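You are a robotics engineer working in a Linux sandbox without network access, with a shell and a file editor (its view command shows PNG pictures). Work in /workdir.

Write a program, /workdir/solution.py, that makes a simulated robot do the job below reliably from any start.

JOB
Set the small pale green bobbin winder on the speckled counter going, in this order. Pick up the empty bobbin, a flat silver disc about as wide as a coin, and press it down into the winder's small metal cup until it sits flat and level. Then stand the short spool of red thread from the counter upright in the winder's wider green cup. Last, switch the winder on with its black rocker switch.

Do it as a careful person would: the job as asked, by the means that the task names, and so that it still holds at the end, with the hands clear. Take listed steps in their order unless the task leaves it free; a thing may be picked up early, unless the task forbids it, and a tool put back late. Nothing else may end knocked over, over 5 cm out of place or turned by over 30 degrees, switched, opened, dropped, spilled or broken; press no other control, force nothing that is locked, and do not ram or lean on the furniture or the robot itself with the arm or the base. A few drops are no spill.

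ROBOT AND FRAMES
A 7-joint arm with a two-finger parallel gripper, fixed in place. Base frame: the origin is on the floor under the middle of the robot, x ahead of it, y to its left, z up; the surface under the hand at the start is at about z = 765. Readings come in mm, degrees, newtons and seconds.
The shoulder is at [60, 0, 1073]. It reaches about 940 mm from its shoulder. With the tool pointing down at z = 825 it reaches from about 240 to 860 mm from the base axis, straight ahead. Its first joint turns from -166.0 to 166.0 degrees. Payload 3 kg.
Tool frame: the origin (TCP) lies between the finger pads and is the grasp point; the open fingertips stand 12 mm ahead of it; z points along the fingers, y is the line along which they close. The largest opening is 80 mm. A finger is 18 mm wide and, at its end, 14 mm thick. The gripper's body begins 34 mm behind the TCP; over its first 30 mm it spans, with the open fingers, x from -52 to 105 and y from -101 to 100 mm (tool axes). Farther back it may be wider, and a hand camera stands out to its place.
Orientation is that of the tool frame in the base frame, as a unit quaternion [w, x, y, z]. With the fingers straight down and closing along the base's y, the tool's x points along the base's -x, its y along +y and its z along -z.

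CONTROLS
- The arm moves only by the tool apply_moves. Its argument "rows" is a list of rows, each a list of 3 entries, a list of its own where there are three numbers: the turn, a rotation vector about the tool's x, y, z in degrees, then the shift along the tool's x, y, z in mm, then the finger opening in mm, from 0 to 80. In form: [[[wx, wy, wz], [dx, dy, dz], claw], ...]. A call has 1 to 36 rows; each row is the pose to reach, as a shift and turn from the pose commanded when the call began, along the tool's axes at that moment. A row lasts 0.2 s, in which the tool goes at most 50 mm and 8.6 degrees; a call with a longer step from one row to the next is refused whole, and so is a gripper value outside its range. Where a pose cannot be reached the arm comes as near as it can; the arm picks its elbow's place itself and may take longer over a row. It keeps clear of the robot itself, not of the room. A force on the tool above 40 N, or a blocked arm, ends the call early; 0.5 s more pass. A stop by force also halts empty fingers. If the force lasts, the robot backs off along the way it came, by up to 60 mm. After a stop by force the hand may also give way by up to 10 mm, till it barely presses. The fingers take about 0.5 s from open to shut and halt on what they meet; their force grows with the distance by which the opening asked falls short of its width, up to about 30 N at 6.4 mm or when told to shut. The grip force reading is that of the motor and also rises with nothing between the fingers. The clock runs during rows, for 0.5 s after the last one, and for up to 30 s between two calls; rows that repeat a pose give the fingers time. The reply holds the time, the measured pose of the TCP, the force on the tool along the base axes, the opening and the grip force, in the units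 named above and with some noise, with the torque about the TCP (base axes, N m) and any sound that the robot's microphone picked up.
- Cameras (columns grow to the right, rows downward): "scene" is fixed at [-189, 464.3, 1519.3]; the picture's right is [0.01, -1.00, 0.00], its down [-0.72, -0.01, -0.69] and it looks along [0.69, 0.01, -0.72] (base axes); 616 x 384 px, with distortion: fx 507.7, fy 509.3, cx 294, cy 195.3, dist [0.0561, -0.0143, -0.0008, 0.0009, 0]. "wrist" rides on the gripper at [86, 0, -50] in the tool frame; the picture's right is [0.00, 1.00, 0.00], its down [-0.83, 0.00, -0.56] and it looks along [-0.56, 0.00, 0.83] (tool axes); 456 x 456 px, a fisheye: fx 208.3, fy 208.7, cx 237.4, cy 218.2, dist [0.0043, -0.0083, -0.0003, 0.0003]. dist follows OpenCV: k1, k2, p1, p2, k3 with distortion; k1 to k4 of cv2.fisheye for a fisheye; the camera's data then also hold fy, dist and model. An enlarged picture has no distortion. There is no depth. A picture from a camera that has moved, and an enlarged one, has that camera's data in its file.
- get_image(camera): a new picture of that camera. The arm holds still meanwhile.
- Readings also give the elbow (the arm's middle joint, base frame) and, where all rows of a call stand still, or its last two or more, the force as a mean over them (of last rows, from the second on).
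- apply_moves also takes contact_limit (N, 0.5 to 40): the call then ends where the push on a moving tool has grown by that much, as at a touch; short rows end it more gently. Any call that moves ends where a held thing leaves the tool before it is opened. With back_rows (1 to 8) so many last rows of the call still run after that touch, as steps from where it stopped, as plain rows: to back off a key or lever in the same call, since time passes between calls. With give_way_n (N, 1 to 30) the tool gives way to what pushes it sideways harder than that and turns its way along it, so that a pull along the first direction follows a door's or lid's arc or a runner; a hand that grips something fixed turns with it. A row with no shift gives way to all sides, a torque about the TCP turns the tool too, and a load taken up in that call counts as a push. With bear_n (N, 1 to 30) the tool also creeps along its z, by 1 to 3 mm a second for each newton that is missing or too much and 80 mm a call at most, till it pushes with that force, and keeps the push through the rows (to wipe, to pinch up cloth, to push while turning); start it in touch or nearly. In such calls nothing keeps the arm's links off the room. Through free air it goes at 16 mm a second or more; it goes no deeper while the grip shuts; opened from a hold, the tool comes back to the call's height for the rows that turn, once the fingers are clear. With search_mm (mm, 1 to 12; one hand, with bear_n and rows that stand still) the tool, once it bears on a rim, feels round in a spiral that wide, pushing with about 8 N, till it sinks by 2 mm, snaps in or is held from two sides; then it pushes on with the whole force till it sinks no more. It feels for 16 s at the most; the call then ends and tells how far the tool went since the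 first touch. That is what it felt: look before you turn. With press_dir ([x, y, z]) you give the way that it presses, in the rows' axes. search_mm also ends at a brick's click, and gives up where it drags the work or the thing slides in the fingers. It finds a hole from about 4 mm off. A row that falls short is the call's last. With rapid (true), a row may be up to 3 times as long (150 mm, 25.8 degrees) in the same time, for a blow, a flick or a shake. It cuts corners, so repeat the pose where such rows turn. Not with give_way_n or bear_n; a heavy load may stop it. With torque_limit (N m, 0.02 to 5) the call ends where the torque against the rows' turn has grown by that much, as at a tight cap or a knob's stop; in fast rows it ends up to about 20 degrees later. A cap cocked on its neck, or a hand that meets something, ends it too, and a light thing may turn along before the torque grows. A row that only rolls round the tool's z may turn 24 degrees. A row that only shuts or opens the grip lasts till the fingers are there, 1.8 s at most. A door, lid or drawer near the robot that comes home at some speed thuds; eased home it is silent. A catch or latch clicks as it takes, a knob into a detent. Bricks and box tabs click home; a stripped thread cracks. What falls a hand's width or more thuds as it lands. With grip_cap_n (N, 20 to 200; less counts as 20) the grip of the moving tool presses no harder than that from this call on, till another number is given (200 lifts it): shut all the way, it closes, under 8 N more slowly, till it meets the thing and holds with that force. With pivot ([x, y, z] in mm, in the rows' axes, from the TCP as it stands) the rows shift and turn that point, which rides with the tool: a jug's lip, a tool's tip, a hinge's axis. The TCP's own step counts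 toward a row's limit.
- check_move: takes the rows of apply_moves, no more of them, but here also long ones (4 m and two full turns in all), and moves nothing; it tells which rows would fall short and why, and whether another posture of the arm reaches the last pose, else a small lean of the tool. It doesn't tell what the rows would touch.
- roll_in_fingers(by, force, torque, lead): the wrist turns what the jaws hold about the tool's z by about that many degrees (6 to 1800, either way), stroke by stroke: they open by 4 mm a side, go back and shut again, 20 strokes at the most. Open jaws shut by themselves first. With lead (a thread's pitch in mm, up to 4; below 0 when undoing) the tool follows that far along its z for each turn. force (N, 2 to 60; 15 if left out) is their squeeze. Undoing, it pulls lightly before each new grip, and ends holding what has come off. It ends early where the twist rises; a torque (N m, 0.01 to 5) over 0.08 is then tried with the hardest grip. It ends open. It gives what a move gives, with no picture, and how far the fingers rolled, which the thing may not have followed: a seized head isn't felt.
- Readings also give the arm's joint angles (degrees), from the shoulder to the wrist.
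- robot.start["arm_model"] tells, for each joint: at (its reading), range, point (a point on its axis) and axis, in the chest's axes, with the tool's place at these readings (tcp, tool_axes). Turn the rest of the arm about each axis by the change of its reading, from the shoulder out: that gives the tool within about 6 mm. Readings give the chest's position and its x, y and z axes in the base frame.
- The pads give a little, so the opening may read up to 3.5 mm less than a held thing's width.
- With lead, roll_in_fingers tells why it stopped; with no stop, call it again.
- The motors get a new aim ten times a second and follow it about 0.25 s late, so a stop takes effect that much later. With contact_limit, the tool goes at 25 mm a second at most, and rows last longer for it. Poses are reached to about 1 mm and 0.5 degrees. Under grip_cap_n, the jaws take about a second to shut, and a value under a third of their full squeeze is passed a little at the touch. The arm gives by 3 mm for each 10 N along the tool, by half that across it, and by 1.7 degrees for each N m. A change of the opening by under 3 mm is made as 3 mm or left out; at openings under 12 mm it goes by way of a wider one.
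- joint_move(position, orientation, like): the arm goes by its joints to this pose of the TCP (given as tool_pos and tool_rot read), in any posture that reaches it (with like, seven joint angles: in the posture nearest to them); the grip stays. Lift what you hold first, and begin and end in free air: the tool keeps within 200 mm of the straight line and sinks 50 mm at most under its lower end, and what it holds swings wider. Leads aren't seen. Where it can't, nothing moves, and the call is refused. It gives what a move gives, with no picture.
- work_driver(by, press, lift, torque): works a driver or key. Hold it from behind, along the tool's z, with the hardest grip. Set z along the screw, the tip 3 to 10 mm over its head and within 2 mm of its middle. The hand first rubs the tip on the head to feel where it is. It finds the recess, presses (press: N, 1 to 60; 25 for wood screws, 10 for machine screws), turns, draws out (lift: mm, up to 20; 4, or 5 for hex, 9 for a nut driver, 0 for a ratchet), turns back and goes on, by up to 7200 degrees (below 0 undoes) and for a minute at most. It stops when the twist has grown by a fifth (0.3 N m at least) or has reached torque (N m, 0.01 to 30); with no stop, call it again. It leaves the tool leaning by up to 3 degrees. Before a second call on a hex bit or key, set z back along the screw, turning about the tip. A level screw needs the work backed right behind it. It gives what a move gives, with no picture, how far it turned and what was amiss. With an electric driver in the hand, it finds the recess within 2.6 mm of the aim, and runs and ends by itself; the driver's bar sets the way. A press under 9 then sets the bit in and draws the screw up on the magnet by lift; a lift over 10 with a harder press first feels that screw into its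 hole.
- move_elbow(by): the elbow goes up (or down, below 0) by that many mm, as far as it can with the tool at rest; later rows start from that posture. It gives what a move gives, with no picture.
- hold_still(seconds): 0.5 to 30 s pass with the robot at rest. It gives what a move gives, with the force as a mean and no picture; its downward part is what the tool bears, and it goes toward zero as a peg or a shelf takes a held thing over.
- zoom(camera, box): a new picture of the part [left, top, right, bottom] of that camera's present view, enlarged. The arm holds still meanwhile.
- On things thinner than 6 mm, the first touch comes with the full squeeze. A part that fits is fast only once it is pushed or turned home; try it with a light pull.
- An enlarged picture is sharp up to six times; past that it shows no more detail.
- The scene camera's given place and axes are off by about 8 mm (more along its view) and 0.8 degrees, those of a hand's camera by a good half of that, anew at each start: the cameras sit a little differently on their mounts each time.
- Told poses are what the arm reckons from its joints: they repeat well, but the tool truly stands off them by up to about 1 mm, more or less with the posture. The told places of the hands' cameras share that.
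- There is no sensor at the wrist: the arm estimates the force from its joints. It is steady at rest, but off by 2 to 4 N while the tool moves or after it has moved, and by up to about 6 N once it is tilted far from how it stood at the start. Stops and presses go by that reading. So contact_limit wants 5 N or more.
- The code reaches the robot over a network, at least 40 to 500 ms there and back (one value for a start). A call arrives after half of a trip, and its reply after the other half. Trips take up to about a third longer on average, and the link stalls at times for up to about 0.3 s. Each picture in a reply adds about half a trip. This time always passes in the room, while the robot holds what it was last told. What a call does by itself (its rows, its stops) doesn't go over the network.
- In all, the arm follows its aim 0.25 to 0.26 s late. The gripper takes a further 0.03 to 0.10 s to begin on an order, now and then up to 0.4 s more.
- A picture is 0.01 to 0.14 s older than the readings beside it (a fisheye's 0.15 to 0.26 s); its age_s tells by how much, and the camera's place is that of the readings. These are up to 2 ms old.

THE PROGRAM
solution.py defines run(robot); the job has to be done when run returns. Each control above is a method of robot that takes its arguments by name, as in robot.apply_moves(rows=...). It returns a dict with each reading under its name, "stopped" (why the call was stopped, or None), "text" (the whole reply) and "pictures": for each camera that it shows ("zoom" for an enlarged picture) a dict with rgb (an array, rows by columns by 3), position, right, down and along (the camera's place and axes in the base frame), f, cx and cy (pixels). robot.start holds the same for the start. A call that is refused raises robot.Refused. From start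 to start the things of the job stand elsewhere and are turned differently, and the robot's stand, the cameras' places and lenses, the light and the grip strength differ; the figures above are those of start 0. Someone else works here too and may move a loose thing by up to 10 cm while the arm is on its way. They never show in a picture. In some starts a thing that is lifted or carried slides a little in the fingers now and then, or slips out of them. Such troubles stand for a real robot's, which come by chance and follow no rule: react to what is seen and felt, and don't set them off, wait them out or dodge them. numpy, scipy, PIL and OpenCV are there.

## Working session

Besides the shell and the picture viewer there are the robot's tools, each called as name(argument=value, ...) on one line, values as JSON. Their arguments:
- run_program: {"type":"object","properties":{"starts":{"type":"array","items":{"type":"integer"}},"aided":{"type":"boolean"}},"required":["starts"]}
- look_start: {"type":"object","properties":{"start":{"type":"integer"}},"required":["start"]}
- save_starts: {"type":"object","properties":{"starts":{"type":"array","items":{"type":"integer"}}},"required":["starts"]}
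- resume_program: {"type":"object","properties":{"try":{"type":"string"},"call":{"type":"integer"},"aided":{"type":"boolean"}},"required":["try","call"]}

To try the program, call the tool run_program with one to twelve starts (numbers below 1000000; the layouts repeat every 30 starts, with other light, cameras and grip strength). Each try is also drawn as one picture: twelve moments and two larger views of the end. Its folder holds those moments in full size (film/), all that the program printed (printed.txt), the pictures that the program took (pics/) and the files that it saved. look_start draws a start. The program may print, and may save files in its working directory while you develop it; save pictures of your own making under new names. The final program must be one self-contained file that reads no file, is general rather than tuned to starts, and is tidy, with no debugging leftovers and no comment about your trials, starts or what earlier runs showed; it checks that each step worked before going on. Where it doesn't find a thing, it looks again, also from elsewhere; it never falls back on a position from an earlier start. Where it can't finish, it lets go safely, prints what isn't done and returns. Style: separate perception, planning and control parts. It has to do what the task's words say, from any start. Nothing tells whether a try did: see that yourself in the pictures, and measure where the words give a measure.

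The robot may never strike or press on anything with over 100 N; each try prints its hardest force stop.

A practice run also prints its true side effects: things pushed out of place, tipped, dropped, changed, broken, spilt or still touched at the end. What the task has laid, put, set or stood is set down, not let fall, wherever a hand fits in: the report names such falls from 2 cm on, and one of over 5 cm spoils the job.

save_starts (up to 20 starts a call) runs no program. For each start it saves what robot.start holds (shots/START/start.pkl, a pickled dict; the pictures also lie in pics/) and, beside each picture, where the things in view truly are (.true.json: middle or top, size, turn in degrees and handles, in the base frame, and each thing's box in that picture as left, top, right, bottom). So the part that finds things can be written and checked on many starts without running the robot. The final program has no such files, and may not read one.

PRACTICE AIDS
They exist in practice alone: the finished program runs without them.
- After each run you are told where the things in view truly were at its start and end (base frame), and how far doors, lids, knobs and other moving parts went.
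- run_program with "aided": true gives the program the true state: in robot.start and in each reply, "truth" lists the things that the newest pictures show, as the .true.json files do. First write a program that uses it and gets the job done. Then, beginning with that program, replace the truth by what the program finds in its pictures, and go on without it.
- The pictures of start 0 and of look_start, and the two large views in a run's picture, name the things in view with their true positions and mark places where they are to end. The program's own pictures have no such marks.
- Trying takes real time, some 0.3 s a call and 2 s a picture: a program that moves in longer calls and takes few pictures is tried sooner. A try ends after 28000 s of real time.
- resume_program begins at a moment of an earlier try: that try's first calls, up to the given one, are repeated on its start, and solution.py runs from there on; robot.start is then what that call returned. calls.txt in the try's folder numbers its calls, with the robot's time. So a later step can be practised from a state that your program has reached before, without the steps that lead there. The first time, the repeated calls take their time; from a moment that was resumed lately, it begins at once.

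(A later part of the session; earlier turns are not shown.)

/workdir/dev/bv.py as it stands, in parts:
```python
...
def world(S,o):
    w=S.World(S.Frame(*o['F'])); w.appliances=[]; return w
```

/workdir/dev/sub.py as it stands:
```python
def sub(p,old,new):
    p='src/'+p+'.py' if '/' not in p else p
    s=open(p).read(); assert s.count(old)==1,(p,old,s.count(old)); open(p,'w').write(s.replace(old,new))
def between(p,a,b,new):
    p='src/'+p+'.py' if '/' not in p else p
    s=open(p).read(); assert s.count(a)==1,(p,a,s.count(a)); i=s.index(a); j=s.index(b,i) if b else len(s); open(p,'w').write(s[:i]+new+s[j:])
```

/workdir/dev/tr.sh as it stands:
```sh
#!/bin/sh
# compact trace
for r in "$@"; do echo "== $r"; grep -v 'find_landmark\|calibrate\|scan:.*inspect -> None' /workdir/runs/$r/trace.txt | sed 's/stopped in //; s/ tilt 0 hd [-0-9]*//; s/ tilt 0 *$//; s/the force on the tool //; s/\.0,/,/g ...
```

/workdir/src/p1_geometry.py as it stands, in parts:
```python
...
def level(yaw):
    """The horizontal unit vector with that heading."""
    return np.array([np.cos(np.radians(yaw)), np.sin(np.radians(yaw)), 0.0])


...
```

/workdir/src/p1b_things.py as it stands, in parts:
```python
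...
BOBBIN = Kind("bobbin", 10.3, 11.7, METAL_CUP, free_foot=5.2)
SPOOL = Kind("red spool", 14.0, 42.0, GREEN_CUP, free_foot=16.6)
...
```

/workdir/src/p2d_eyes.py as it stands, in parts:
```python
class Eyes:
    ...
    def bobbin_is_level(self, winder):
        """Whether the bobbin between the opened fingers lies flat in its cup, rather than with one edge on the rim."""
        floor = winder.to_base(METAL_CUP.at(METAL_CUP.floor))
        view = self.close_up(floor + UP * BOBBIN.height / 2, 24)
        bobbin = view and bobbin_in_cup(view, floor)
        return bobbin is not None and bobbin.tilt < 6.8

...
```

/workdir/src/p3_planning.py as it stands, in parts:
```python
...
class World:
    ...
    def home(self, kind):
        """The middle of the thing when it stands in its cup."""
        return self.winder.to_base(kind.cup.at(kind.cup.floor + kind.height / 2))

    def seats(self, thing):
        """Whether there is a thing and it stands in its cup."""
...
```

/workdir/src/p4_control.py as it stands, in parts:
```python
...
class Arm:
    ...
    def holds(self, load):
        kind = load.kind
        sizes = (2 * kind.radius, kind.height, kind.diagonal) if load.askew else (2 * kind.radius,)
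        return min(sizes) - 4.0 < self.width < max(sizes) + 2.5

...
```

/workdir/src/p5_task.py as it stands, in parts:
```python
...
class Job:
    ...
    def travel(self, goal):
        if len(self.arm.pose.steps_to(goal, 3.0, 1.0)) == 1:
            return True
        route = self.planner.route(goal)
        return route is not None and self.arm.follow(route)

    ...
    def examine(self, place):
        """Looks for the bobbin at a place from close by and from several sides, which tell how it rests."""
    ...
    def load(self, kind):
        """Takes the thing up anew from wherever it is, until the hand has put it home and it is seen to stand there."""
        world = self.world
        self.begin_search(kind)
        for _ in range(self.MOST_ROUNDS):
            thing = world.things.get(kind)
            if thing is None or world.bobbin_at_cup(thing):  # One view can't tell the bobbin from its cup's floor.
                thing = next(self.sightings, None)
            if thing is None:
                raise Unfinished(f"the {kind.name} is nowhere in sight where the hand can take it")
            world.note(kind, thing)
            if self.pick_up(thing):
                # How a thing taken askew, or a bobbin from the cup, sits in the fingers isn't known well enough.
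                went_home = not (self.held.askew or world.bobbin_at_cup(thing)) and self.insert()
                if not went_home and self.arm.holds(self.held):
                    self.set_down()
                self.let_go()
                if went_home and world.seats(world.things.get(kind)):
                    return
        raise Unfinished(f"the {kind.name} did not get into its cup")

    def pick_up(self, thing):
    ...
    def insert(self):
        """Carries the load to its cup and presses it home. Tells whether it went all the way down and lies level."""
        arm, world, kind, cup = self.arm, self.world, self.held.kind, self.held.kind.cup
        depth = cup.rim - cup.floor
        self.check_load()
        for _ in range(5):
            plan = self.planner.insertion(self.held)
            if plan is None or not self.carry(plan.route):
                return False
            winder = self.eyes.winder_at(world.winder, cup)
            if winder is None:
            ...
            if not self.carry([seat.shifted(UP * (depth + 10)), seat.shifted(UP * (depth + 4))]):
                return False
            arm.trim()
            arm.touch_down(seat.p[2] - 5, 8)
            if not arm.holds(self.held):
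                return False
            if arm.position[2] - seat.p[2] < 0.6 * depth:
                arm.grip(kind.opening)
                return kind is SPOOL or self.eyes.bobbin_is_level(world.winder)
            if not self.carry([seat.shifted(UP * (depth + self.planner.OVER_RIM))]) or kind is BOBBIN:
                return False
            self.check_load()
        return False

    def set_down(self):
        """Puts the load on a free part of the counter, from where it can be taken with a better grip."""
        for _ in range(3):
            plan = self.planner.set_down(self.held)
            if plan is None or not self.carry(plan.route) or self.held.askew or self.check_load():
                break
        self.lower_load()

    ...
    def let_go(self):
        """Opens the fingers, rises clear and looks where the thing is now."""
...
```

run_program(starts=[171,70,86,49,81,82], aided=true)

```text
start 171: the program ran to its end; ended at 106 s after 94 calls; force stops 0; side effects: none; picture: runs/054_start171/film.png
truly, at the start (base frame, mm): empty bobbin middle [346.0, 544.0, 771.0], turned 164.0 degrees; bobbin winder bobbin seat top [448.0, 705.0, 811.0], turned -45.0 degrees; thread spool middle [165.0, 448.0, 786.0], turned 143.0 degrees; bobbin winder spool holder top [400.0, 760.0, 808.0], turned -45.0 degrees; bobbin winder power switch middle [400.0, 711.0, 813.0], turned to -7.0 degrees (shut -7.0, open 7.0)
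truly, at the end (base frame, mm): empty bobbin middle [448.0, 703.0, 817.0], turned 46.0 degrees; bobbin winder bobbin seat top [448.0, 705.0, 811.0], turned 74.0 degrees; thread spool middle [399.0, 760.0, 829.0], turned -60.0 degrees; bobbin winder spool holder top [400.0, 760.0, 808.0], turned -45.0 degrees; bobbin winder power switch middle [400.0, 710.0, 813.0], turned to 7.0 degrees (shut -7.0, open 7.0); thread spool middle [290.0, 502.0, 786.0], turned 45.0 degrees; sewing machine handwheel middle [236.0, 768.0, 985.0], turned to 0.0 degrees (shut 0.0, open 360.0); sewing machine power switch middle [230.0, 774.0, 805.0], turned to -7.0 degrees (shut -7.0, open 7.0); bobbin winder spindle cup middle [448.0, 705.0, 811.0], turned to 2998.6 degrees (shut 0.0, open 360.0); bobbin winder middle [417.0, 728.0, 794.0], turned -45.0 degrees; sewing machine stitch dial middle [131.0, 774.0, 915.0], turned to 0.0 degrees (shut 0.0, open 70.0); laminator reverse button middle [527.0, 534.0, 858.0], slid to -0.0 (shut 0.0, open 3.0); thread spool middle [156.0, 863.0, 1071.0], turned 45.0 degrees; card in a laminating pouch middle [495.0, 311.0, 795.0], turned -45.0 degrees; sewing machine middle [94.0, 928.0, 915.0], turned -45.0 degrees; laminator middle [615.0, 431.0, 810.0], turned -45.0 degrees
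truly, parts that move: bobbin winder power switch turns from -7 (shut) to 7 (open) degrees: -7 at the start, -7 to 7 on the way, 7 at the end; sewing machine handwheel turns from 0 (shut) to 360 (open) degrees: 0 at the start, 0 to 0 on the way, 0 at the end; sewing machine stitch dial turns from 0 (shut) to 70 (open) degrees: 0 at the start, 0 to 0 on the way, 0 at the end; laminator reverse button slides from 0 (shut) to 3 (open) mm: -0 at the start, -0 to -0 on the way, -0 at the end; bobbin winder spindle cup turns from 0 (shut) to 360 (open) degrees: 0 at the start, -3.2 to 2998.6 on the way, 2998.6 at the end; sewing machine power switch turns from -7 (shut) to 7 (open) degrees: -7 at the start, -7 to -7 on the way, -7 at the end
Done: the bobbin and the spool are in their cups and the winder runs.

start 70: the program ran to its end; ended at 245 s after 222 calls; force stops 0; side effects: none; picture: runs/054_start70/film.png
truly, at the start (base frame, mm): empty bobbin middle [28.0, 541.0, 771.0], turned 87.0 degrees; bobbin winder bobbin seat top [483.0, 670.0, 811.0], turned -45.0 degrees; thread spool middle [370.0, 254.0, 786.0], turned -105.0 degrees; bobbin winder spool holder top [435.0, 725.0, 808.0], turned -45.0 degrees; bobbin winder power switch middle [435.0, 675.0, 813.0], turned to -7.0 degrees (shut -7.0, open 7.0); sewing machine handwheel middle [271.0, 733.0, 985.0], turned to 0.0 degrees (shut 0.0, open 360.0); thread spool middle [325.0, 467.0, 786.0], turned 45.0 degrees; sewing machine stitch dial middle [167.0, 739.0, 915.0], turned to 0.0 degrees (shut 0.0, open 70.0); laminator reverse button middle [562.0, 498.0, 858.0], slid to -0.0 (shut 0.0, open 3.0); thread spool middle [191.0, 827.0, 1071.0], turned 45.0 degrees;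 bobbin winder spindle cup middle [483.0, 670.0, 811.0], turned to 0.0 degrees (shut 0.0, open 360.0); sewing machine power switch middle [265.0, 739.0, 805.0], turned to -7.0 degrees (shut -7.0, open 7.0); bobbin winder middle [453.0, 693.0, 794.0], turned -45.0 degrees; card in a laminating pouch middle [530.0, 276.0, 795.0], turned -45.0 degrees
truly, at the end (base frame, mm): empty bobbin middle [483.0, 669.0, 817.0], turned -52.0 degrees; bobbin winder bobbin seat top [483.0, 670.0, 811.0], turned 120.0 degrees; thread spool middle [435.0, 725.0, 829.0], turned 94.0 degrees; bobbin winder spool holder top [435.0, 725.0, 808.0], turned -45.0 degrees; bobbin winder power switch middle [435.0, 675.0, 813.0], turned to 7.0 degrees (shut -7.0, open 7.0); thread spool middle [325.0, 467.0, 786.0], turned 45.0 degrees; sewing machine handwheel middle [271.0, 733.0, 985.0], turned to 0.0 degrees (shut 0.0, open 360.0); sewing machine power switch middle [265.0, 739.0, 805.0], turned to -7.0 degrees (shut -7.0, open 7.0); bobbin winder spindle cup middle [483.0, 670.0, 811.0], turned to 3045.2 degrees (shut 0.0, open 360.0); bobbin winder middle [453.0, 693.0, 794.0], turned -45.0 degrees; sewing machine stitch dial middle [167.0, 739.0, 915.0], turned to 0.0 degrees (shut 0.0, open 70.0); laminator reverse button middle [562.0, 498.0, 858.0], slid to -0.0 (shut 0.0, open 3.0); thread spool middle [191.0, 827.0, 1071.0], turned 45.0 degrees; card in a laminating pouch middle [530.0, 276.0, 795.0], turned -45.0 degrees; sewing machine middle [129.0, 893.0, 915.0], turned -45.0 degrees; laminator middle [651.0, 396.0, 810.0], turned -45.0 degrees
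truly, parts that move: bobbin winder power switch turns from -7 (shut) to 7 (open) degrees: -7 at the start, -7 to 7 on the way, 7 at the end; sewing machine handwheel turns from 0 (shut) to 360 (open) degrees: 0 at the start, 0 to 0 on the way, 0 at the end; sewing machine stitch dial turns from 0 (shut) to 70 (open) degrees: 0 at the start, 0 to 0 on the way, 0 at the end; laminator reverse button slides from 0 (shut) to 3 (open) mm: -0 at the start, -0 to -0 on the way, -0 at the end; bobbin winder spindle cup turns from 0 (shut) to 360 (open) degrees: 0 at the start, 0 to 3045.2 on the way, 3045.2 at the end; sewing machine power switch turns from -7 (shut) to 7 (open) degrees: -7 at the start, -7 to -7 on the way, -7 at the end; sewing machine bobbin door turns from 0 (shut) to 92 (open) degrees: 0 at the start, 0 to 0 on the way, 0 at the end; sewing machine start button slides from 0 (shut) to 3 (open) mm: -0 at the start, -0 to -0 on the way, -0 at the end
Done: the bobbin and the spool are in their cups and the winder runs.

start 86: the program ran to its end; ended at 354 s after 245 calls; force stops 0; side effects: none; picture: runs/054_start86/film.png
truly, at the start (base frame, mm): empty bobbin middle [281.0, 472.0, 771.0], turned 1.0 degrees; bobbin winder bobbin seat top [483.0, 599.0, 811.0], turned -45.0 degrees; thread spool middle [196.0, 395.0, 786.0], turned 79.0 degrees; bobbin winder spool holder top [435.0, 654.0, 808.0], turned -45.0 degrees; bobbin winder power switch middle [435.0, 605.0, 813.0], turned to -7.0 degrees (shut -7.0, open 7.0); card in a laminating pouch middle [530.0, 205.0, 795.0], turned -45.0 degrees
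truly, at the end (base frame, mm): empty bobbin middle [484.0, 598.0, 817.0], turned 115.0 degrees; bobbin winder bobbin seat top [483.0, 599.0, 811.0], turned -156.0 degrees; thread spool middle [435.0, 654.0, 829.0], turned 131.0 degrees; bobbin winder spool holder top [435.0, 654.0, 808.0], turned -45.0 degrees; bobbin winder power switch middle [435.0, 605.0, 813.0], turned to 7.0 degrees (shut -7.0, open 7.0); thread spool middle [325.0, 396.0, 786.0], turned 45.0 degrees; sewing machine handwheel middle [271.0, 662.0, 985.0], turned to 0.0 degrees (shut 0.0, open 360.0); sewing machine power switch middle [265.0, 668.0, 805.0], turned to -7.0 degrees (shut -7.0, open 7.0); bobbin winder spindle cup middle [483.0, 599.0, 811.0], turned to 3849.1 degrees (shut 0.0, open 360.0); bobbin winder middle [453.0, 623.0, 794.0], turned -45.0 degrees; sewing machine stitch dial middle [166.0, 668.0, 915.0], turned to 0.0 degrees (shut 0.0, open 70.0); laminator reverse button middle [562.0, 428.0, 858.0], slid to -0.0 (shut 0.0, open 3.0); thread spool middle [191.0, 757.0, 1071.0], turned 45.0 degrees; card in a laminating pouch middle [530.0, 205.0, 795.0], turned -45.0 degrees; sewing machine middle [129.0, 822.0, 915.0], turned -45.0 degrees; laminator middle [651.0, 325.0, 810.0], turned -45.0 degrees
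truly, parts that move: bobbin winder power switch turns from -7 (shut) to 7 (open) degrees: -7 at the start, -7 to 7 on the way, 7 at the end; sewing machine handwheel turns from 0 (shut) to 360 (open) degrees: 0 at the start, 0 to 0 on the way, 0 at the end; sewing machine stitch dial turns from 0 (shut) to 70 (open) degrees: 0 at the start, 0 to 0 on the way, 0 at the end; laminator reverse button slides from 0 (shut) to 3 (open) mm: -0 at the start, -0 to -0 on the way, -0 at the end; sewing machine power switch turns from -7 (shut) to 7 (open) degrees: -7 at the start, -7 to -7 on the way, -7 at the end; bobbin winder spindle cup turns from 0 (shut) to 360 (open) degrees: 0 at the start, 0 to 3849.1 on the way, 3849.1 at the end
Done: the bobbin and the spool are in their cups and the winder runs.

start 49: the program ran to its end; ended at 175 s after 112 calls; force stops 0; side effects: none; picture: runs/054_start49/film.png
truly, at the start (base frame, mm): empty bobbin middle [279.0, 603.0, 771.0], turned -166.0 degrees; bobbin winder bobbin seat top [483.0, 670.0, 811.0], turned -45.0 degrees; thread spool middle [387.0, 479.0, 786.0], turned -11.0 degrees; bobbin winder spool holder top [435.0, 725.0, 808.0], turned -45.0 degrees; bobbin winder power switch middle [435.0, 675.0, 813.0], turned to -7.0 degrees (shut -7.0, open 7.0); sewing machine handwheel middle [271.0, 733.0, 985.0], turned to 0.0 degrees (shut 0.0, open 360.0); sewing machine stitch dial middle [166.0, 739.0, 915.0], turned to 0.0 degrees (shut 0.0, open 70.0); thread spool middle [191.0, 827.0, 1071.0], turned 45.0 degrees; thread spool middle [325.0, 467.0, 786.0], turned 45.0 degrees; laminator reverse button middle [562.0, 499.0, 858.0], slid to -0.0 (shut 0.0, open 3.0); sewing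 machine power switch middle [265.0, 739.0, 805.0], turned to -7.0 degrees (shut -7.0, open 7.0); bobbin winder spindle cup middle [483.0, 670.0, 811.0], turned to 0.0 degrees (shut 0.0, open 360.0); bobbin winder middle [453.0, 693.0, 794.0], turned -45.0 degrees
truly, at the end (base frame, mm): empty bobbin middle [482.0, 671.0, 817.0], turned -103.0 degrees; bobbin winder bobbin seat top [483.0, 670.0, 811.0], turned 47.0 degrees; thread spool middle [436.0, 724.0, 829.0], turned -161.0 degrees; bobbin winder spool holder top [435.0, 725.0, 808.0], turned -45.0 degrees; bobbin winder power switch middle [435.0, 675.0, 813.0], turned to 7.0 degrees (shut -7.0, open 7.0); thread spool middle [325.0, 467.0, 786.0], turned 45.0 degrees; sewing machine handwheel middle [271.0, 733.0, 985.0], turned to 0.0 degrees (shut 0.0, open 360.0); sewing machine power switch middle [265.0, 739.0, 805.0], turned to -7.0 degrees (shut -7.0, open 7.0); bobbin winder spindle cup middle [483.0, 670.0, 811.0], turned to 4052.2 degrees (shut 0.0, open 360.0); bobbin winder middle [453.0, 693.0, 794.0], turned -45.0 degrees; sewing machine stitch dial middle [166.0, 739.0, 915.0], turned to 0.0 degrees (shut 0.0, open 70.0); laminator reverse button middle [562.0, 499.0, 858.0], slid to -0.0 (shut 0.0, open 3.0); thread spool middle [191.0, 827.0, 1071.0], turned 45.0 degrees; card in a laminating pouch middle [530.0, 276.0, 795.0], turned -45.0 degrees; sewing machine middle [129.0, 893.0, 915.0], turned -45.0 degrees; laminator middle [651.0, 396.0, 810.0], turned -45.0 degrees
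truly, parts that move: bobbin winder power switch turns from -7 (shut) to 7 (open) degrees: -7 at the start, -7 to 7 on the way, 7 at the end; sewing machine handwheel turns from 0 (shut) to 360 (open) degrees: 0 at the start, 0 to 0 on the way, 0 at the end; sewing machine stitch dial turns from 0 (shut) to 70 (open) degrees: 0 at the start, 0 to 0 on the way, 0 at the end; laminator reverse button slides from 0 (shut) to 3 (open) mm: -0 at the start, -0 to -0 on the way, -0 at the end; sewing machine power switch turns from -7 (shut) to 7 (open) degrees: -7 at the start, -7 to -7 on the way, -7 at the end; bobbin winder spindle cup turns from 0 (shut) to 360 (open) degrees: 0 at the start, -3.6 to 4052.2 on the way, 4052.2 at the end
Done: the bobbin and the spool are in their cups and the winder runs.

start 81: the program ran to its end; ended at 389 s after 294 calls; force stops 0; side effects: none; picture: runs/054_start81/film.png
truly, at the start (base frame, mm): empty bobbin middle [346.0, 544.0, 771.0], turned 164.0 degrees; bobbin winder bobbin seat top [448.0, 705.0, 811.0], turned -45.0 degrees; thread spool middle [165.0, 448.0, 786.0], turned 144.0 degrees; bobbin winder spool holder top [400.0, 760.0, 808.0], turned -45.0 degrees; bobbin winder power switch middle [400.0, 711.0, 813.0], turned to -7.0 degrees (shut -7.0, open 7.0)
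truly, at the end (base frame, mm): empty bobbin middle [452.0, 702.0, 817.0], turned 31.0 degrees; bobbin winder bobbin seat top [452.0, 703.0, 811.0], turned -140.0 degrees; thread spool middle [402.0, 757.0, 829.0], turned -177.0 degrees; bobbin winder spool holder top [402.0, 757.0, 808.0], turned -43.0 degrees; bobbin winder power switch middle [403.0, 707.0, 813.0], turned to 7.0 degrees (shut -7.0, open 7.0); thread spool middle [290.0, 502.0, 786.0], turned 45.0 degrees; sewing machine handwheel middle [236.0, 768.0, 985.0], turned to 0.0 degrees (shut 0.0, open 360.0); bobbin winder spindle cup middle [452.0, 703.0, 811.0], turned to 3502.8 degrees (shut 0.0, open 360.0); sewing machine power switch middle [230.0, 774.0, 805.0], turned to -7.0 degrees (shut -7.0, open 7.0); bobbin winder middle [420.0, 726.0, 794.0], turned -43.0 degrees; laminator reverse button middle [527.0, 534.0, 858.0], slid to -0.0 (shut 0.0, open 3.0); card in a laminating pouch middle [495.0, 311.0, 796.0], turned -45.0 degrees; thread spool middle [156.0, 863.0, 1071.0], turned 45.0 degrees; laminator middle [615.0, 431.0, 810.0], turned -45.0 degrees; sewing machine middle [94.0, 928.0, 915.0], turned -45.0 degrees; bobbin winder cord middle [567.0, 831.0, 795.0]
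truly, parts that move: bobbin winder power switch turns from -7 (shut) to 7 (open) degrees: -7 at the start, -7 to 7 on the way, 7 at the end; sewing machine handwheel turns from 0 (shut) to 360 (open) degrees: 0 at the start, 0 to 0 on the way, 0 at the end; sewing machine stitch dial turns from 0 (shut) to 70 (open) degrees: 0 at the start, 0 to 0 on the way, 0 at the end; laminator reverse button slides from 0 (shut) to 3 (open) mm: -0 at the start, -0 to -0 on the way, -0 at the end; sewing machine power switch turns from -7 (shut) to 7 (open) degrees: -7 at the start, -7 to -7 on the way, -7 at the end; bobbin winder spindle cup turns from 0 (shut) to 360 (open) degrees: 0 at the start, 0 to 3502.8 on the way, 3502.8 at the end
Done: the bobbin and the spool are in their cups and the winder runs.

start 82: the program ran to its end; ended at 115 s after 102 calls; force stops 0; side effects: none; picture: runs/054_start82/film.png
truly, at the start (base frame, mm): empty bobbin middle [126.0, 477.0, 771.0], turned 112.0 degrees; bobbin winder bobbin seat top [448.0, 634.0, 811.0], turned -45.0 degrees; thread spool middle [229.0, 517.0, 786.0], turned -93.0 degrees; bobbin winder spool holder top [400.0, 689.0, 808.0], turned -45.0 degrees; bobbin winder power switch middle [400.0, 640.0, 813.0], turned to -7.0 degrees (shut -7.0, open 7.0); sewing machine handwheel middle [236.0, 698.0, 985.0], turned to 0.0 degrees (shut 0.0, open 360.0); thread spool middle [156.0, 792.0, 1071.0], turned 45.0 degrees; sewing machine stitch dial middle [131.0, 704.0, 915.0], turned to 0.0 degrees (shut 0.0, open 70.0); thread spool middle [290.0, 431.0, 786.0], turned 45.0 degrees; sewing machine power switch middle [230.0, 704.0, 805.0], turned to -7.0 degrees (shut -7.0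, open 7.0); laminator reverse button middle [527.0, 463.0, 858.0], slid to -0.0 (shut 0.0, open 3.0); bobbin winder spindle cup middle [448.0, 634.0, 811.0], turned to 0.0 degrees (shut 0.0, open 360.0); bobbin winder middle [417.0, 658.0, 794.0], turned -45.0 degrees; sewing machine middle [94.0, 857.0, 915.0], turned -45.0 degrees
truly, at the end (base frame, mm): empty bobbin middle [446.0, 635.0, 817.0], turned 53.0 degrees; bobbin winder bobbin seat top [448.0, 634.0, 811.0], turned 120.0 degrees; thread spool middle [399.0, 690.0, 829.0], turned -23.0 degrees; bobbin winder spool holder top [400.0, 689.0, 808.0], turned -45.0 degrees; bobbin winder power switch middle [399.0, 640.0, 813.0], turned to 7.0 degrees (shut -7.0, open 7.0); thread spool middle [290.0, 431.0, 786.0], turned 45.0 degrees; sewing machine handwheel middle [236.0, 698.0, 985.0], turned to 0.0 degrees (shut 0.0, open 360.0); sewing machine power switch middle [230.0, 704.0, 805.0], turned to -7.0 degrees (shut -7.0, open 7.0); bobbin winder spindle cup middle [448.0, 634.0, 811.0], turned to 3044.6 degrees (shut 0.0, open 360.0); bobbin winder middle [417.0, 658.0, 794.0], turned -45.0 degrees; sewing machine stitch dial middle [131.0, 704.0, 915.0], turned to 0.0 degrees (shut 0.0, open 70.0); laminator reverse button middle [527.0, 463.0, 858.0], slid to -0.0 (shut 0.0, open 3.0); thread spool middle [156.0, 792.0, 1071.0], turned 45.0 degrees; card in a laminating pouch middle [495.0, 240.0, 795.0], turned -45.0 degrees; sewing machine middle [94.0, 857.0, 915.0], turned -45.0 degrees; laminator middle [615.0, 360.0, 810.0], turned -45.0 degrees
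truly, parts that move: bobbin winder power switch turns from -7 (shut) to 7 (open) degrees: -7 at the start, -7 to 7 on the way, 7 at the end; sewing machine handwheel turns from 0 (shut) to 360 (open) degrees: 0 at the start, 0 to 0 on the way, 0 at the end; sewing machine stitch dial turns from 0 (shut) to 70 (open) degrees: 0 at the start, 0 to 0 on the way, 0 at the end; sewing machine power switch turns from -7 (shut) to 7 (open) degrees: -7 at the start, -7 to -7 on the way, -7 at the end; laminator reverse button slides from 0 (shut) to 3 (open) mm: -0 at the start, -0 to -0 on the way, -0 at the end; bobbin winder spindle cup turns from 0 (shut) to 360 (open) degrees: 0 at the start, -0.1 to 3044.6 on the way, 3044.6 at the end
Done: the bobbin and the spool are in their cups and the winder runs.
```

```bash
cd /workdir; sh dev/tr.sh 054_start86 | cut -c1-170; sh dev/tr.sh 054_start81 | cut -c1-170
```

```text
== 054_start86
 1.3 #3 survey.rough_winder -> frame [-3.3, 4.4, 0] 1.7 
 25.1 #16 survey.exact_winder -> frame [0.9, -0.5, 0] 0.2 
 25.1 SCENARIO edge_search
 25.1 #17 look_into_cup:bobbin.inspect -> None 
 30.6 #28 scan:bobbin.inspect -> bobbin [-13.9, -227.8, 5.9] TRUE [-15, -227.6, 6]
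 30.6 #28 .scan -> bobbin [-13.9, -227.8, 5.9] TRUE [-15, -227.6, 6]
 30.6 grasp -> plan [-11.8, -225.2, 20] cost 12 yaw 410 pitch 45 top 270
 42.0 #31 pick_up.inspect -> bobbin [-14.4, -227.1, 5.9] TRUE [-15, -227.6, 6]
 49.5 #35 .load -> load[-13.9, 0.5, 7] lean 3.7 at [-14.8, -228.9, 24.6] TRUE [-14.3, -228.3, 25] tilt 3 
 57.1 #38 stop: row 4: changed by as much as [-24, -144.8, 15.7] w 17.9 []
 57.1 #38 touch dz -0.2 xy err [-0. -0.1] joints [ 1. 67. 59. 109. -38. 43. -82.]
 57.1 PUT
 64.5 #42 look_into_cup:bobbin.inspect -> None 
 68.1 #54 load:bobbin.scan -> None 
 84.2 #69 load:bobbin.scan -> None 
 97.9 #90 load:bobbin.scan -> None 
114.9 #111 load:bobbin.scan -> None 
133.8 #132 load:bobbin.scan -> None 
133.8 #132 load:bobbin.take_hints -> ([-38.5, -148.4, 10.6], [118.3, -220, 12.9], [218.5, -266.4, 10.3], [-271.3, -228.5, 10.6], [203, 3.1, 11]) (12s)
173.8 joint n4 (bobbin [-38.1, -147.4, 10.5] tilt 90 hd 16 TRUE [-37.7, -147, 10] tilt 90, 0.83)
173.8 #140 load:bobbin.examine -> bobbin [-38.1, -147.4, 10.5] tilt 90 hd 16 TRUE [-37.7, -147, 10] tilt 90 
173.8 grasp -> plan [-38.1, -147.4, 16.9] cost 51 yaw 196 pitch -10 top 100
173.8 #140 pick_up.elbow_swing -> None 
188.1 #146 insert.load -> load[1.6, 0.4, 6.8] lean -89.7 at [-38, -147.9, 30] TRUE [-37.7, -148.4, 29] tilt 90 
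188.1 #146 insert.insertion -> None 
188.1 #146 load:bobbin.insert -> False 
188.1 #146 set_down.set_down -> plan [-43.5, -155.6, 16.1] cost 50 yaw 240 pitch 35 top 37 
191.9 #148 set_down.load -> load[1.3, 0.8, 6.4] lean -46.9 at [-46.1, -159.4, 31.6] TRUE [-45.4, -160.5, 31] tilt 135 
197.6 #150 stop: row 13: changed by as much as [-43.4, -155.9, 15.8] w 18.6 []
197.6 #150 touch dz -0.2 xy err [-0.1 -0.2] joints [34. 52. 29. 92. 1. 67. 43.]
200.9 #153 let_go.inspect -> bobbin [-44.4, -156.8, 5.9] TRUE [-46.1, -161.2, 11] tilt 135 
200.9 grasp -> plan [-45.1, -155.5, 19.6] cost 5 yaw 480 pitch 20 top 74
211.9 #157 pick_up.inspect -> bobbin [-43.3, -158.1, 5.9] TRUE [-46.1, -161.2, 11] tilt 135 
219.5 #161 insert.load -> load[-5.9, 1, 12.4] lean -1.8 at [-42.5, -157.9, 25.4] TRUE [-44, -157.6, 25] tilt 180 
219.5 #161 insert.insertion -> plan [37.9, 5.5, 65.6] cost 1 yaw 450 pitch 22 top 86 
223.3 #163 insert.winder_at -> frame [0.7, -0.5, 0] 0.2 
223.3 #164 insert.load -> load[-5.7, 0.6, 12.6] lean 0.6 at [38.7, -57.2, 71.4] TRUE [38.7, -56.5, 71] tilt 178 
226.7 #166 insert.load -> load[-5.9, 0.2, 12.3] lean 0.2 at [38.8, 4.2, 71.8] TRUE [38, 5, 72] tilt 178 
232.8 #169 stop: row 8: changed by as much as [37.9, 6.1, 65.3] w 19.4 []
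232.8 #169 touch dz -0.2 xy err [-0.5 0.2] joints [ 20. 54. 40. 94. -66. 32. -130.]
234.4 #171 bobbin_is_level.bobbin_in_cup -> bobbin [38.4, 7, 53.3] tilt 8 hd -7 TRUE [38, 6.4, 52] tilt 180 
234.4 #171 insert.bobbin_is_level -> False 
234.4 #171 load:bobbin.insert -> False 
238.3 #174 let_go.inspect -> bobbin [39.2, 6.4, 51.9] TRUE [38, 6.4, 52] tilt 180 
240.5 #176 look_into_cup:bobbin.inspect -> bobbin [39.7, 6.1, 51.9] TRUE [38, 6.4, 52] tilt 180 
252.6 joint n4 (bobbin [38.7, 6.5, 52.5] TRUE [38, 6.4, 52] tilt 180, 1.02)
252.6 #184 load:bobbin.examine -> bobbin [38.7, 6.5, 52.5] TRUE [38, 6.4, 52] tilt 180 
252.6 grasp -> plan [39.5, 7.8, 66.1] cost 18 yaw 420 pitch 20 top 137
268.1 #190 set_down.set_down -> plan [26.3, -155.4, 19.9] cost 3 yaw 440 pitch 20 top 86 
271.2 #192 set_down.load -> load[-6.4, 0.6, 12.4] lean -1.3 at [27.1, -157.2, 25.9] TRUE [26.7, -157.6, 25] tilt 180 
276.6 #194 stop: row 12: changed by as much as [25.8, -155, 20.2] w 19.4 []
276.6 #194 touch dz 0.2 xy err [-0.1 0.6] joints [ 25. 37. 29. 122. -81. 21. -93.]
280.1 #197 let_go.inspect -> bobbin [26.6, -157.1, 5.9] TRUE [26, -156.9, 6] tilt 180 
280.1 grasp -> plan [27.1, -155.7, 19.6] cost 0 yaw 430 pitch 20 top 78
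282.5 #200 pick_up.inspect -> bobbin [26.8, -158, 5.9] TRUE [26, -156.9, 6] tilt 180 
290.0 #204 insert.load -> load[-5.9, 0.8, 12.2] lean 0.7 at [27.3, -158.2, 26.2] TRUE [26.7, -157.6, 26] tilt 180 
290.0 #204 insert.insertion -> plan [37.9, 6.2, 65.3] cost 1 yaw 450 pitch 19 top 85 
293.2 #206 insert.winder_at -> frame [0.9, -0.3, 0] 0.2 
293.2 #207 insert.load -> load[-6.3, 1, 11.6] lean -0.8 at [39, -57.8, 72.1] TRUE [38, -57.2, 72] tilt 179 
296.8 #209 insert.load -> load[-6.4, 1.2, 11.5] lean -0.5 at [38.4, 5.2, 72.2] TRUE [37.3, 5.7, 72] tilt 179 
301.4 #211 stop: row 8: changed by as much as [37.2, 8, 65.3] w 19.4 []
301.4 #211 touch dz 0.5 xy err [0.3 0.9] joints [ 23. 53. 38. 92. -59. 34. -135.]
303.1 #213 bobbin_is_level.bobbin_in_cup -> bobbin [38.1, 6.4, 52.6] tilt 4 hd 91 TRUE [38, 6.4, 52] tilt 180 
303.1 #213 insert.bobbin_is_level -> True 
303.1 #213 load:bobbin.insert -> True 
307.0 #216 let_go.inspect -> bobbin [39.1, 6.5, 51.9] TRUE [38, 6.4, 52] tilt 180 
307.0 grasp -> plan [-20.6, -342.3, 31] cost 0 yaw 420 pitch 20 top 123
311.2 #219 pick_up.inspect -> red spool [-20.5, -342.8, 21] TRUE [-20.7, -342.2, 21]
318.8 #223 insert.load -> load[-4.7, 1, 7] lean -0.0 at [-20.6, -342.7, 41] TRUE [-21.4, -342.9, 40]
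318.8 #223 insert.insertion -> plan [-35.8, 11.1, 72.2] cost 4 yaw 470 pitch 20 top 103 
323.9 #225 insert.winder_at -> frame [0.7, 0, 0] 0.2 
323.9 #226 insert.load -> load[-5.5, 0.5, 6.5] lean 0.0 at [-13, -48.6, 94.6] TRUE [-13.6, -48, 94] tilt 1 
327.1 #228 insert.load -> load[-5.4, 0.8, 6.8] lean 0.2 at [-34.3, 11, 94.5] TRUE [-34.8, 11.4, 94] tilt 1 
335.0 #232 stop: row 12: changed by as much as [-36.6, 12.3, 72.8] w 25.8 []
335.0 #232 touch dz 0.5 xy err [0.3 1.1] joints [ 25. 58. 43. 88. -58. 35. -154.]
336.6 #233 load:spool.insert -> True 
340.0 #236 let_go.inspect -> red spool [-34.2, 9.6, 64] TRUE [-34.8, 9.9, 64]
342.4 #238 look_into_cup:bobbin.inspect -> bobbin [39.2, 6.5, 51.9] TRUE [38, 6.4, 52] tilt 180 
342.4 #239 look_into_cup:spool.inspect -> red spool [-34.3, 9.5, 64] TRUE [-34.8, 9.9, 64]
342.4 #239 .count_seated -> 2 
345.6 #240 switch_on.switch_press -> plan [0.9, -28.7, 66.4] cost 2 yaw 450 pitch 20 top 150 
349.5 #242 stop: row 6: changed by as much as [0, -28.4, 65.8] w 0.0 ['heard: click']
349.5 #242 touch dz 2.4 xy err [-0.4 0.8] joints [ 25. 48. 36. 100. -62. 30. -126.]
353.1 #245 switch_on.lamp -> True 
== 054_start81
 1.1 #4 survey.rough_winder -> frame [13.8, -21.8, 0] -0.2 
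 22.0 #17 survey.exact_winder -> frame [-2.5, -1.2, 0] 0.3 
 22.0 SCENARIO edge_cup
 24.9 #19 look_into_cup:bobbin.inspect -> None 
 27.7 #30 scan:bobbin.inspect -> bobbin [78.7, -181.9, 5.9] TRUE [79.7, -181, 6]
 27.7 #30 .scan -> bobbin [78.7, -181.9, 5.9] TRUE [79.7, -181, 6]
 27.7 grasp -> plan [81.6, -183.6, 20] cost 13 yaw 330 pitch 45 top 270
 36.9 #33 pick_up.inspect -> bobbin [78.3, -182.1, 5.9] TRUE [79.7, -181, 6]
 43.5 #37 .load -> load[-13.1, 0.3, 7.1] lean 3.0 at [78, -182.5, 25.4] TRUE [79, -181.7, 25] tilt 1 
 50.0 #40 stop: row 5: changed by as much as [44.4, -8.5, 62.7] w 18.4 []
 50.0 #40 touch dz 0.8 xy err [ 1. -0.7] joints [ 48. 53. 14. 87. -5. 12. -16.]
 50.0 PUT
 53.0 #43 let_go.inspect -> None 
 53.0 #51 let_go.scan -> None 
 61.7 #53 look_into_cup:bobbin.inspect -> None 
 64.4 #65 load:bobbin.scan -> None 
 75.3 #80 load:bobbin.scan -> None 
 84.6 #101 load:bobbin.scan -> None 
 95.7 #122 load:bobbin.scan -> None 
108.1 #143 load:bobbin.scan -> None 
108.1 #143 load:bobbin.take_hints -> ([22.9, 41.3, 53.5], [118.2, -216.2, 9.6], [-85.6, -154.4, 11.2], [199.6, 3.1, 10.1], [169.6, -220, 10.7]) (11s)
147.9 joint n4 (bobbin [22.7, 54.9, 11.6] tilt 50 hd -117 TRUE [38.7, 4.3, 56] tilt 90, 0.21)
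147.9 #151 load:bobbin.examine -> None (9s)
165.4 joint n4 (bobbin [117.9, -224.3, 11.8] tilt 46 hd -69 TRUE [38.7, 4.3, 56] tilt 90, 0.08)
165.4 #160 load:bobbin.examine -> None 
183.7 joint n4 (bobbin [-93, -153.1, 11.4] tilt 45 hd -114 TRUE [38.7, 4.3, 56] tilt 90, 0.10)
183.7 #169 load:bobbin.examine -> None 
192.4 joint n1 (bobbin [188.9, 5.9, 11.7] tilt 69 hd -87 TRUE [38.7, 4.3, 56] tilt 90, 0.20)
192.4 #173 load:bobbin.examine -> None 
206.7 joint n4 (bobbin [187.2, -217.8, 11] tilt 46 hd -134 TRUE [38.7, 4.3, 56] tilt 90, 0.08)
206.7 #181 load:bobbin.examine -> None 
226.7 joint n4 (bobbin [36.7, 3.7, 56.3] tilt 90 hd 102 TRUE [38.7, 4.3, 56] tilt 90, 0.90)
226.7 #190 load:bobbin.examine -> bobbin [36.7, 3.7, 56.3] tilt 90 hd 102 TRUE [38.7, 4.3, 56] tilt 90 (5s)
226.7 grasp -> plan [36.7, 3.7, 62.4] cost 48 yaw 282 pitch -10 top 135
226.7 #190 pick_up.elbow_swing -> None 
238.8 #197 let_go.inspect -> bobbin [40, -0.3, 51.9] TRUE [40.8, 5, 56] tilt 90 
246.0 #200 look_into_cup:bobbin.inspect -> None 
258.9 joint n4 (bobbin [38.6, 4.3, 56.4] tilt 90 hd -71 TRUE [40.8, 5, 56] tilt 90, 0.94)
258.9 #208 load:bobbin.examine -> bobbin [38.6, 4.3, 56.4] tilt 90 hd -71 TRUE [40.8, 5, 56] tilt 90 (4s)
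258.9 grasp -> plan [38.6, 4.3, 62.5] cost 62 yaw 289 pitch -10 top 137
258.9 #208 pick_up.elbow_swing -> None 
271.0 #215 let_go.inspect -> bobbin [42.1, 0.3, 51.9] TRUE [42.2, 5, 56] tilt 90 
278.0 #218 look_into_cup:bobbin.inspect -> None 
290.8 joint n4 (bobbin [39.9, 4.7, 56.8] tilt 89 hd -68 TRUE [42.2, 5, 56] tilt 90, 0.92)
290.8 #226 load:bobbin.examine -> bobbin [39.9, 4.7, 56.8] tilt 89 hd -68 TRUE [42.2, 5, 56] tilt 90 (5s)
290.8 grasp -> plan [39.9, 4.7, 62.9] cost 74 yaw 292 pitch -10 top 137
290.8 #226 pick_up.elbow_swing -> None 
301.4 #231 set_down.set_down -> plan [23.3, -156.1, 17.8] cost 51 yaw 280 pitch 30 top 83 
304.2 #233 set_down.load -> load[1.6, 0.6, 9.5] lean -53.9 at [25.4, -161.9, 30.3] TRUE [26.7, -161.9, 31] tilt 49 
309.1 #235 stop: row 12: changed by as much as [25.1, -155.2, 17.9] w 18.4 []
309.1 #235 touch dz -1.1 xy err [ 1.9 -0.6] joints [ 44. 68. 36. 62. -27. 89. 22.]
312.1 #238 let_go.inspect -> bobbin [24.9, -156.6, 5.9] TRUE [26.7, -156.2, 6]
312.1 grasp -> plan [25.4, -155.2, 19.6] cost 1 yaw 430 pitch 20 top 76
317.4 #241 pick_up.inspect -> bobbin [24.5, -157, 5.9] TRUE [26.7, -156.2, 6]
323.8 #245 insert.load -> load[-7.5, -0.8, 12.3] lean 0.1 at [24.5, -157.3, 24.7] TRUE [26.7, -156.2, 25]
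323.8 #245 insert.insertion -> plan [36.2, 6.8, 66] cost 4 yaw 450 pitch 20 top 86 
327.0 #248 insert.winder_at -> frame [1.1, -0.8, 0] 1.6 
327.0 #249 insert.load -> load[-7.5, -0.8, 12.2] lean 1.0 at [37.2, -57.4, 71.6] TRUE [39.4, -57.2, 72]
330.1 #251 insert.load -> load[-8.1, -1.1, 16.8] lean -3.8 at [40.5, 6.5, 67.9] TRUE [42.2, 9.2, 70] tilt 3 
330.1 #251 insert.insertion -> plan [40, 5.7, 70.5] cost 3 yaw 450 pitch 24 top 90 
332.6 #253 insert.winder_at -> frame [1.3, -0.9, 0] 1.6 
332.6 #254 insert.load -> load[-7.8, -0.9, 17.2] lean 1.5 at [42.1, -56, 71.9] TRUE [44.4, -53.7, 75] tilt 2 
335.2 #256 insert.load -> load[-8, -0.7, 16.9] lean 1.1 at [40.8, 5.4, 72.5] TRUE [43.7, 7.8, 75] tilt 2 
342.5 #261 touch dz -2.6 xy err [ 1. -0.6] joints [ 29. 68. 48. 74. -74. 44. -129.]
344.0 #263 bobbin_is_level.bobbin_in_cup -> bobbin [38.9, 6.6, 52.5] tilt 4 hd 97 TRUE [41.5, 7.1, 52]
344.0 #263 insert.bobbin_is_level -> True 
344.0 #263 load:bobbin.insert -> True 
347.3 #266 let_go.inspect -> bobbin [38.6, 6.7, 51.9] TRUE [41.5, 7.1, 52]
347.3 grasp -> plan [19, -377.6, 31] cost 6 yaw 420 pitch 20 top 126
351.3 #269 pick_up.inspect -> red spool [18.3, -378.6, 21] TRUE [19.6, -376.8, 21]
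358.0 #273 insert.load -> load[-5.5, -0.3, 7.6] lean 0.2 at [18.5, -379, 40.4] TRUE [20.3, -377.5, 41]
358.0 #273 insert.insertion -> plan [-34.1, 10.6, 73] cost 9 yaw 460 pitch 20 top 104 
364.5 #275 insert.winder_at -> frame [1.5, -1.3, 0] 1.6 
364.5 #276 insert.load -> load[-5.3, -0.9, 7.8] lean 0.3 at [-20.6, -52.3, 95.2] TRUE [-17.9, -50.9, 95]
366.9 #278 insert.load -> load[-5.1, -1.2, 7.7] lean 0.2 at [-32.3, 8.2, 95.3] TRUE [-29.9, 9.2, 95]
372.9 #281 stop: row 13: changed by as much as [-32.6, 10.3, 73.5] w 27.6 []
372.9 #281 touch dz 0.5 xy err [ 1.8 -0.9] joints [ 39. 74. 50. 60. -65. 50. -145.]
374.5 #282 load:spool.insert -> True 
377.2 #285 let_go.inspect -> red spool [-33.3, 8, 64] TRUE [-31.3, 9.2, 64]
379.1 #287 look_into_cup:bobbin.inspect -> bobbin [38.8, 5.8, 51.9] TRUE [41.5, 7.1, 52]
379.1 #288 look_into_cup:spool.inspect -> red spool [-33.3, 7.9, 64] TRUE [-31.3, 9.2, 64]
379.1 #288 .count_seated -> 2 
381.4 #289 switch_on.switch_press -> plan [2.3, -30, 66.4] cost 3 yaw 450 pitch 20 top 150 
384.9 #291 stop: row 6: changed by as much as [3.7, -29.4, 66.3] w 0.0 ['heard: click']
384.9 #291 touch dz 2.9 xy err [ 1.4 -0.6] joints [ 32. 64. 46. 78. -68. 45. -127.]
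388.1 #294 switch_on.lamp -> True 
```

```bash
cd /workdir && python - <<'EOF'
import sys; sys.path.insert(0,'dev')
from sub import *
f='src/p5_task.py'
sub(f,'''                if not went_home and self.arm.holds(self.held):
                    self.set_down()
                self.let_go()
                if went_home and world.seats(world.things.get(kind)):
                    return
''','''                if not went_home and self.arm.holds(self.held):
                    self.set_down()
                in_doubt = went_home and kind is BOBBIN and not self.eyes.bobbin_is_level(world.winder)
                self.let_go()
                if went_home and world.seats(self.examine(world.home(kind)) if in_doubt else world.things.get(kind)):
                    return
''')
sub(f,'''        """Carries the load to its cup and presses it home. Tells whether it went all the way down and lies level."""
''','''        """Carries the load to its cup and presses it in. If it goes all the way down, opens the fingers and says so."""
''')
sub(f,'''                return kind is SPOOL or self.eyes.bobbin_is_level(world.winder)
''','''                return True
''')
EOF
awk 'length>120' src/*.py; sed -n '/def load(self, kind)/,/def pick_up/p' src/p5_task.py; sed -n '/def insert/,/def set_down/p' src/p5_task.py; sh dev/tr.sh 049_start51 | cut -c1-170
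```

```text
    def load(self, kind):
        """Takes the thing up anew from wherever it is, until the hand has put it home and it is seen to stand there."""
        world = self.world
        self.begin_search(kind)
        for _ in range(self.MOST_ROUNDS):
            thing = world.things.get(kind)
            if thing is None or world.bobbin_at_cup(thing):  # One view can't tell the bobbin from its cup's floor.
                thing = next(self.sightings, None)
            if thing is None:
                raise Unfinished(f"the {kind.name} is nowhere in sight where the hand can take it")
            world.note(kind, thing)
            if self.pick_up(thing):
                # How a thing taken askew, or a bobbin from the cup, sits in the fingers isn't known well enough.
                went_home = not (self.held.askew or world.bobbin_at_cup(thing)) and self.insert()
                if not went_home and self.arm.holds(self.held):
                    self.set_down()
                in_doubt = went_home and kind is BOBBIN and not self.eyes.bobbin_is_level(world.winder)
                self.let_go()
                if went_home and world.seats(self.examine(world.home(kind)) if in_doubt else world.things.get(kind)):
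                    return
        raise Unfinished(f"the {kind.name} did not get into its cup")

    def pick_up(self, thing):
    def insert(self):
        """Carries the load to its cup and presses it in. If it goes all the way down, opens the fingers and says so."""
        arm, world, kind, cup = self.arm, self.world, self.held.kind, self.held.kind.cup
        depth = cup.rim - cup.floor
        self.check_load()
        for _ in range(5):
            plan = self.planner.insertion(self.held)
            if plan is None or not self.carry(plan.route):
                return False
            winder = self.eyes.winder_at(world.winder, cup)
            if winder is None:
                self.measure_winder()
                continue
            world.winder = winder
            if not self.check_load():
                continue
            seat = self.planner.seat(self.held, plan.pose.yaw, plan.pose.pitch)
            if not self.carry([seat.shifted(UP * (depth + self.planner.OVER_RIM))]):
                return False
            if not self.check_load():
                continue
            seat = self.planner.seat(self.held, plan.pose.yaw, plan.pose.pitch)
            if not self.carry([seat.shifted(UP * (depth + 10)), seat.shifted(UP * (depth + 4))]):
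                return False
            arm.trim()
            arm.touch_down(seat.p[2] - 5, 8)
            if not arm.holds(self.held):
                return False
            if arm.position[2] - seat.p[2] < 0.6 * depth:
                arm.grip(kind.opening)
                return True
            if not self.carry([seat.shifted(UP * (depth + self.planner.OVER_RIM))]) or kind is BOBBIN:
                return False
            self.check_load()
        return False

    def set_down(self):
== 049_start51
 1.1 #3 survey.rough_winder -> frame [-0.3, 3, 0] -5.3 
 22.5 #16 survey.exact_winder -> frame [-0.1, 0.4, 0] 0.2 
 22.5 SCENARIO rimcup
 25.5 #18 look_into_cup:bobbin.inspect -> None 
 28.2 #29 scan:bobbin.inspect -> bobbin [80.5, -180.4, 5.9] TRUE [79.7, -181, 6]
 28.2 #29 .scan -> bobbin [80.5, -180.4, 5.9] TRUE [79.7, -181, 6]
 28.2 grasp -> plan [81.4, -181.5, 19.6] cost 6 yaw 310 pitch 20 top 270
 38.3 #32 pick_up.inspect -> bobbin [80.2, -180.1, 5.9] TRUE [79.7, -181, 6]
 44.9 #36 .load -> load[-6.1, -1, 12.7] lean 1.0 at [81.1, -179.6, 26] TRUE [80.4, -180.3, 26]
 53.2 #39 stop: row 5: changed by as much as [39.2, 0.5, 69.3] w 19.2 []
 53.2 #39 touch dz -1.8 xy err [0.6 0.2] joints [ 35. 63. 39. 73. -58. 43. -134.]
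 53.2 PUT
 56.1 #42 let_go.inspect -> None 
 56.1 #50 let_go.scan -> None 
 61.2 #52 look_into_cup:bobbin.inspect -> bobbin [39.6, 3.7, 51.9] TRUE [39.4, 2.2, 54] tilt 14 
 73.9 joint n4 (bobbin [39.4, 2.9, 54.1] tilt 15 hd 100 TRUE [39.4, 2.2, 54] tilt 14, 1.01)
 73.9 #60 load:bobbin.examine -> bobbin [39.4, 2.9, 54.1] tilt 15 hd 100 TRUE [39.4, 2.2, 54] tilt 14 (5s)
 73.9 grasp -> plan [39.4, 2.9, 63.7] cost 30 yaw 460 pitch 30 top 137
 89.9 #66 set_down.set_down -> plan [25.4, -154.5, 17.9] cost 18 yaw 380 pitch 45 top 85 
 93.1 #68 set_down.load -> load[-9, -0.6, 12.6] lean 5.3 at [27.4, -153.1, 22.4] TRUE [27.4, -154.1, 26] tilt 4 
 93.1 #68 set_down.set_down -> plan [25.4, -154.5, 21.3] cost 10 yaw 380 pitch 40 top 41 
 95.1 #70 set_down.load -> load[-9, -0.7, 12.5] lean -0.6 at [26.4, -152.4, 26.1] TRUE [26.7, -153.4, 29] tilt 1 
100.6 #72 stop: row 14: changed by as much as [25.1, -153.6, 18.1] w 18.9 []
100.6 #72 touch dz -3.3 xy err [0.4 0.9] joints [ 58. 51. 22. 90. -64. 68. -42.]
103.5 #75 let_go.inspect -> bobbin [26.4, -152.2, 5.9] TRUE [26.7, -153.4, 6]
103.5 grasp -> plan [26.9, -150.8, 19.6] cost 0 yaw 430 pitch 20 top 76
106.6 #78 pick_up.inspect -> bobbin [26.7, -152.1, 5.9] TRUE [26.7, -153.4, 6]
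113.1 #82 insert.load -> load[-7.5, -0.5, 12.2] lean 0.8 at [25.5, -152.1, 25.4] TRUE [25.3, -153.4, 25]
113.1 #82 insert.insertion -> plan [38.4, 8.6, 65.8] cost 1 yaw 450 pitch 19 top 86 
116.0 #84 insert.winder_at -> frame [1.5, 0.5, 0] 0.2 
116.0 #85 insert.load -> load[-7.5, 0.1, 12.2] lean -0.9 at [38.1, -55.3, 72] TRUE [38.7, -56.5, 72] tilt 1 
118.7 #87 insert.load -> load[-7.6, -0.1, 12.1] lean -0.6 at [38.8, 7, 72.2] TRUE [38.7, 5.7, 72] tilt 1 
123.9 #90 stop: row 8: changed by as much as [40.1, 9.2, 65.7] w 18.5 []
123.9 #90 touch dz -0.0 xy err [-0. 0.9] joints [ 37. 65. 37. 69. -55. 44. -137.]
125.2 #92 bobbin_is_level.bobbin_in_cup -> bobbin [37.3, 7.1, 52.4] tilt 3 hd 83 TRUE [37.3, 5.7, 52]
125.2 #92 insert.bobbin_is_level -> True 
125.2 #92 load:bobbin.insert -> True 
128.5 #95 let_go.inspect -> bobbin [37.7, 6, 51.9] TRUE [37.3, 5.7, 52]
128.5 grasp -> plan [20.6, -375.9, 31] cost 0 yaw 420 pitch 20 top 124
132.1 #98 pick_up.inspect -> red spool [19.9, -376.4, 21] TRUE [19.6, -376.8, 21]
138.7 #102 insert.load -> load[-5.2, 0.1, 6.7] lean -0.1 at [18.5, -376.1, 40.8] TRUE [18.2, -376.8, 41] tilt 1 
138.7 #102 insert.insertion -> plan [-34.5, 12.8, 72.1] cost 4 yaw 470 pitch 20 top 103 
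143.8 #104 insert.winder_at -> frame [1.7, -0, 0] 0.2 
143.8 #105 insert.load -> load[-5.3, 0.4, 6.2] lean 0.3 at [-11.8, -47, 94.7] TRUE [-11.5, -47.3, 95] tilt 1 
146.2 #107 insert.load -> load[-5.7, 0.5, 6.4] lean 0.4 at [-33.8, 10.6, 94.3] TRUE [-33.4, 9.9, 95]
153.2 #111 stop: row 13: changed by as much as [-34.8, 12.6, 72.3] w 27.8 []
153.2 #111 touch dz 0.3 xy err [0.6 1.5] joints [ 42. 71. 42. 60. -54. 44. -158.]
154.7 #112 load:spool.insert -> True 
157.6 #115 let_go.inspect -> red spool [-34.1, 10.5, 64] TRUE [-34.1, 9.2, 64]
159.4 #117 look_into_cup:bobbin.inspect -> bobbin [38.6, 5.8, 51.9] TRUE [37.3, 5.7, 52]
159.4 #118 look_into_cup:spool.inspect -> red spool [-33.6, 10.2, 64] TRUE [-34.1, 9.2, 64]
159.4 #118 .count_seated -> 2 
161.7 #119 switch_on.switch_press -> plan [1.8, -28.7, 66.4] cost 1 yaw 450 pitch 20 top 150 
165.3 #121 stop: row 6: changed by as much as [1.2, -27, 65.6] w 0.0 ['heard: click']
165.3 #121 touch dz 2.2 xy err [0.8 1.6] joints [ 39. 59. 35. 78. -57. 40. -129.]
168.5 #124 switch_on.lamp -> True 
```

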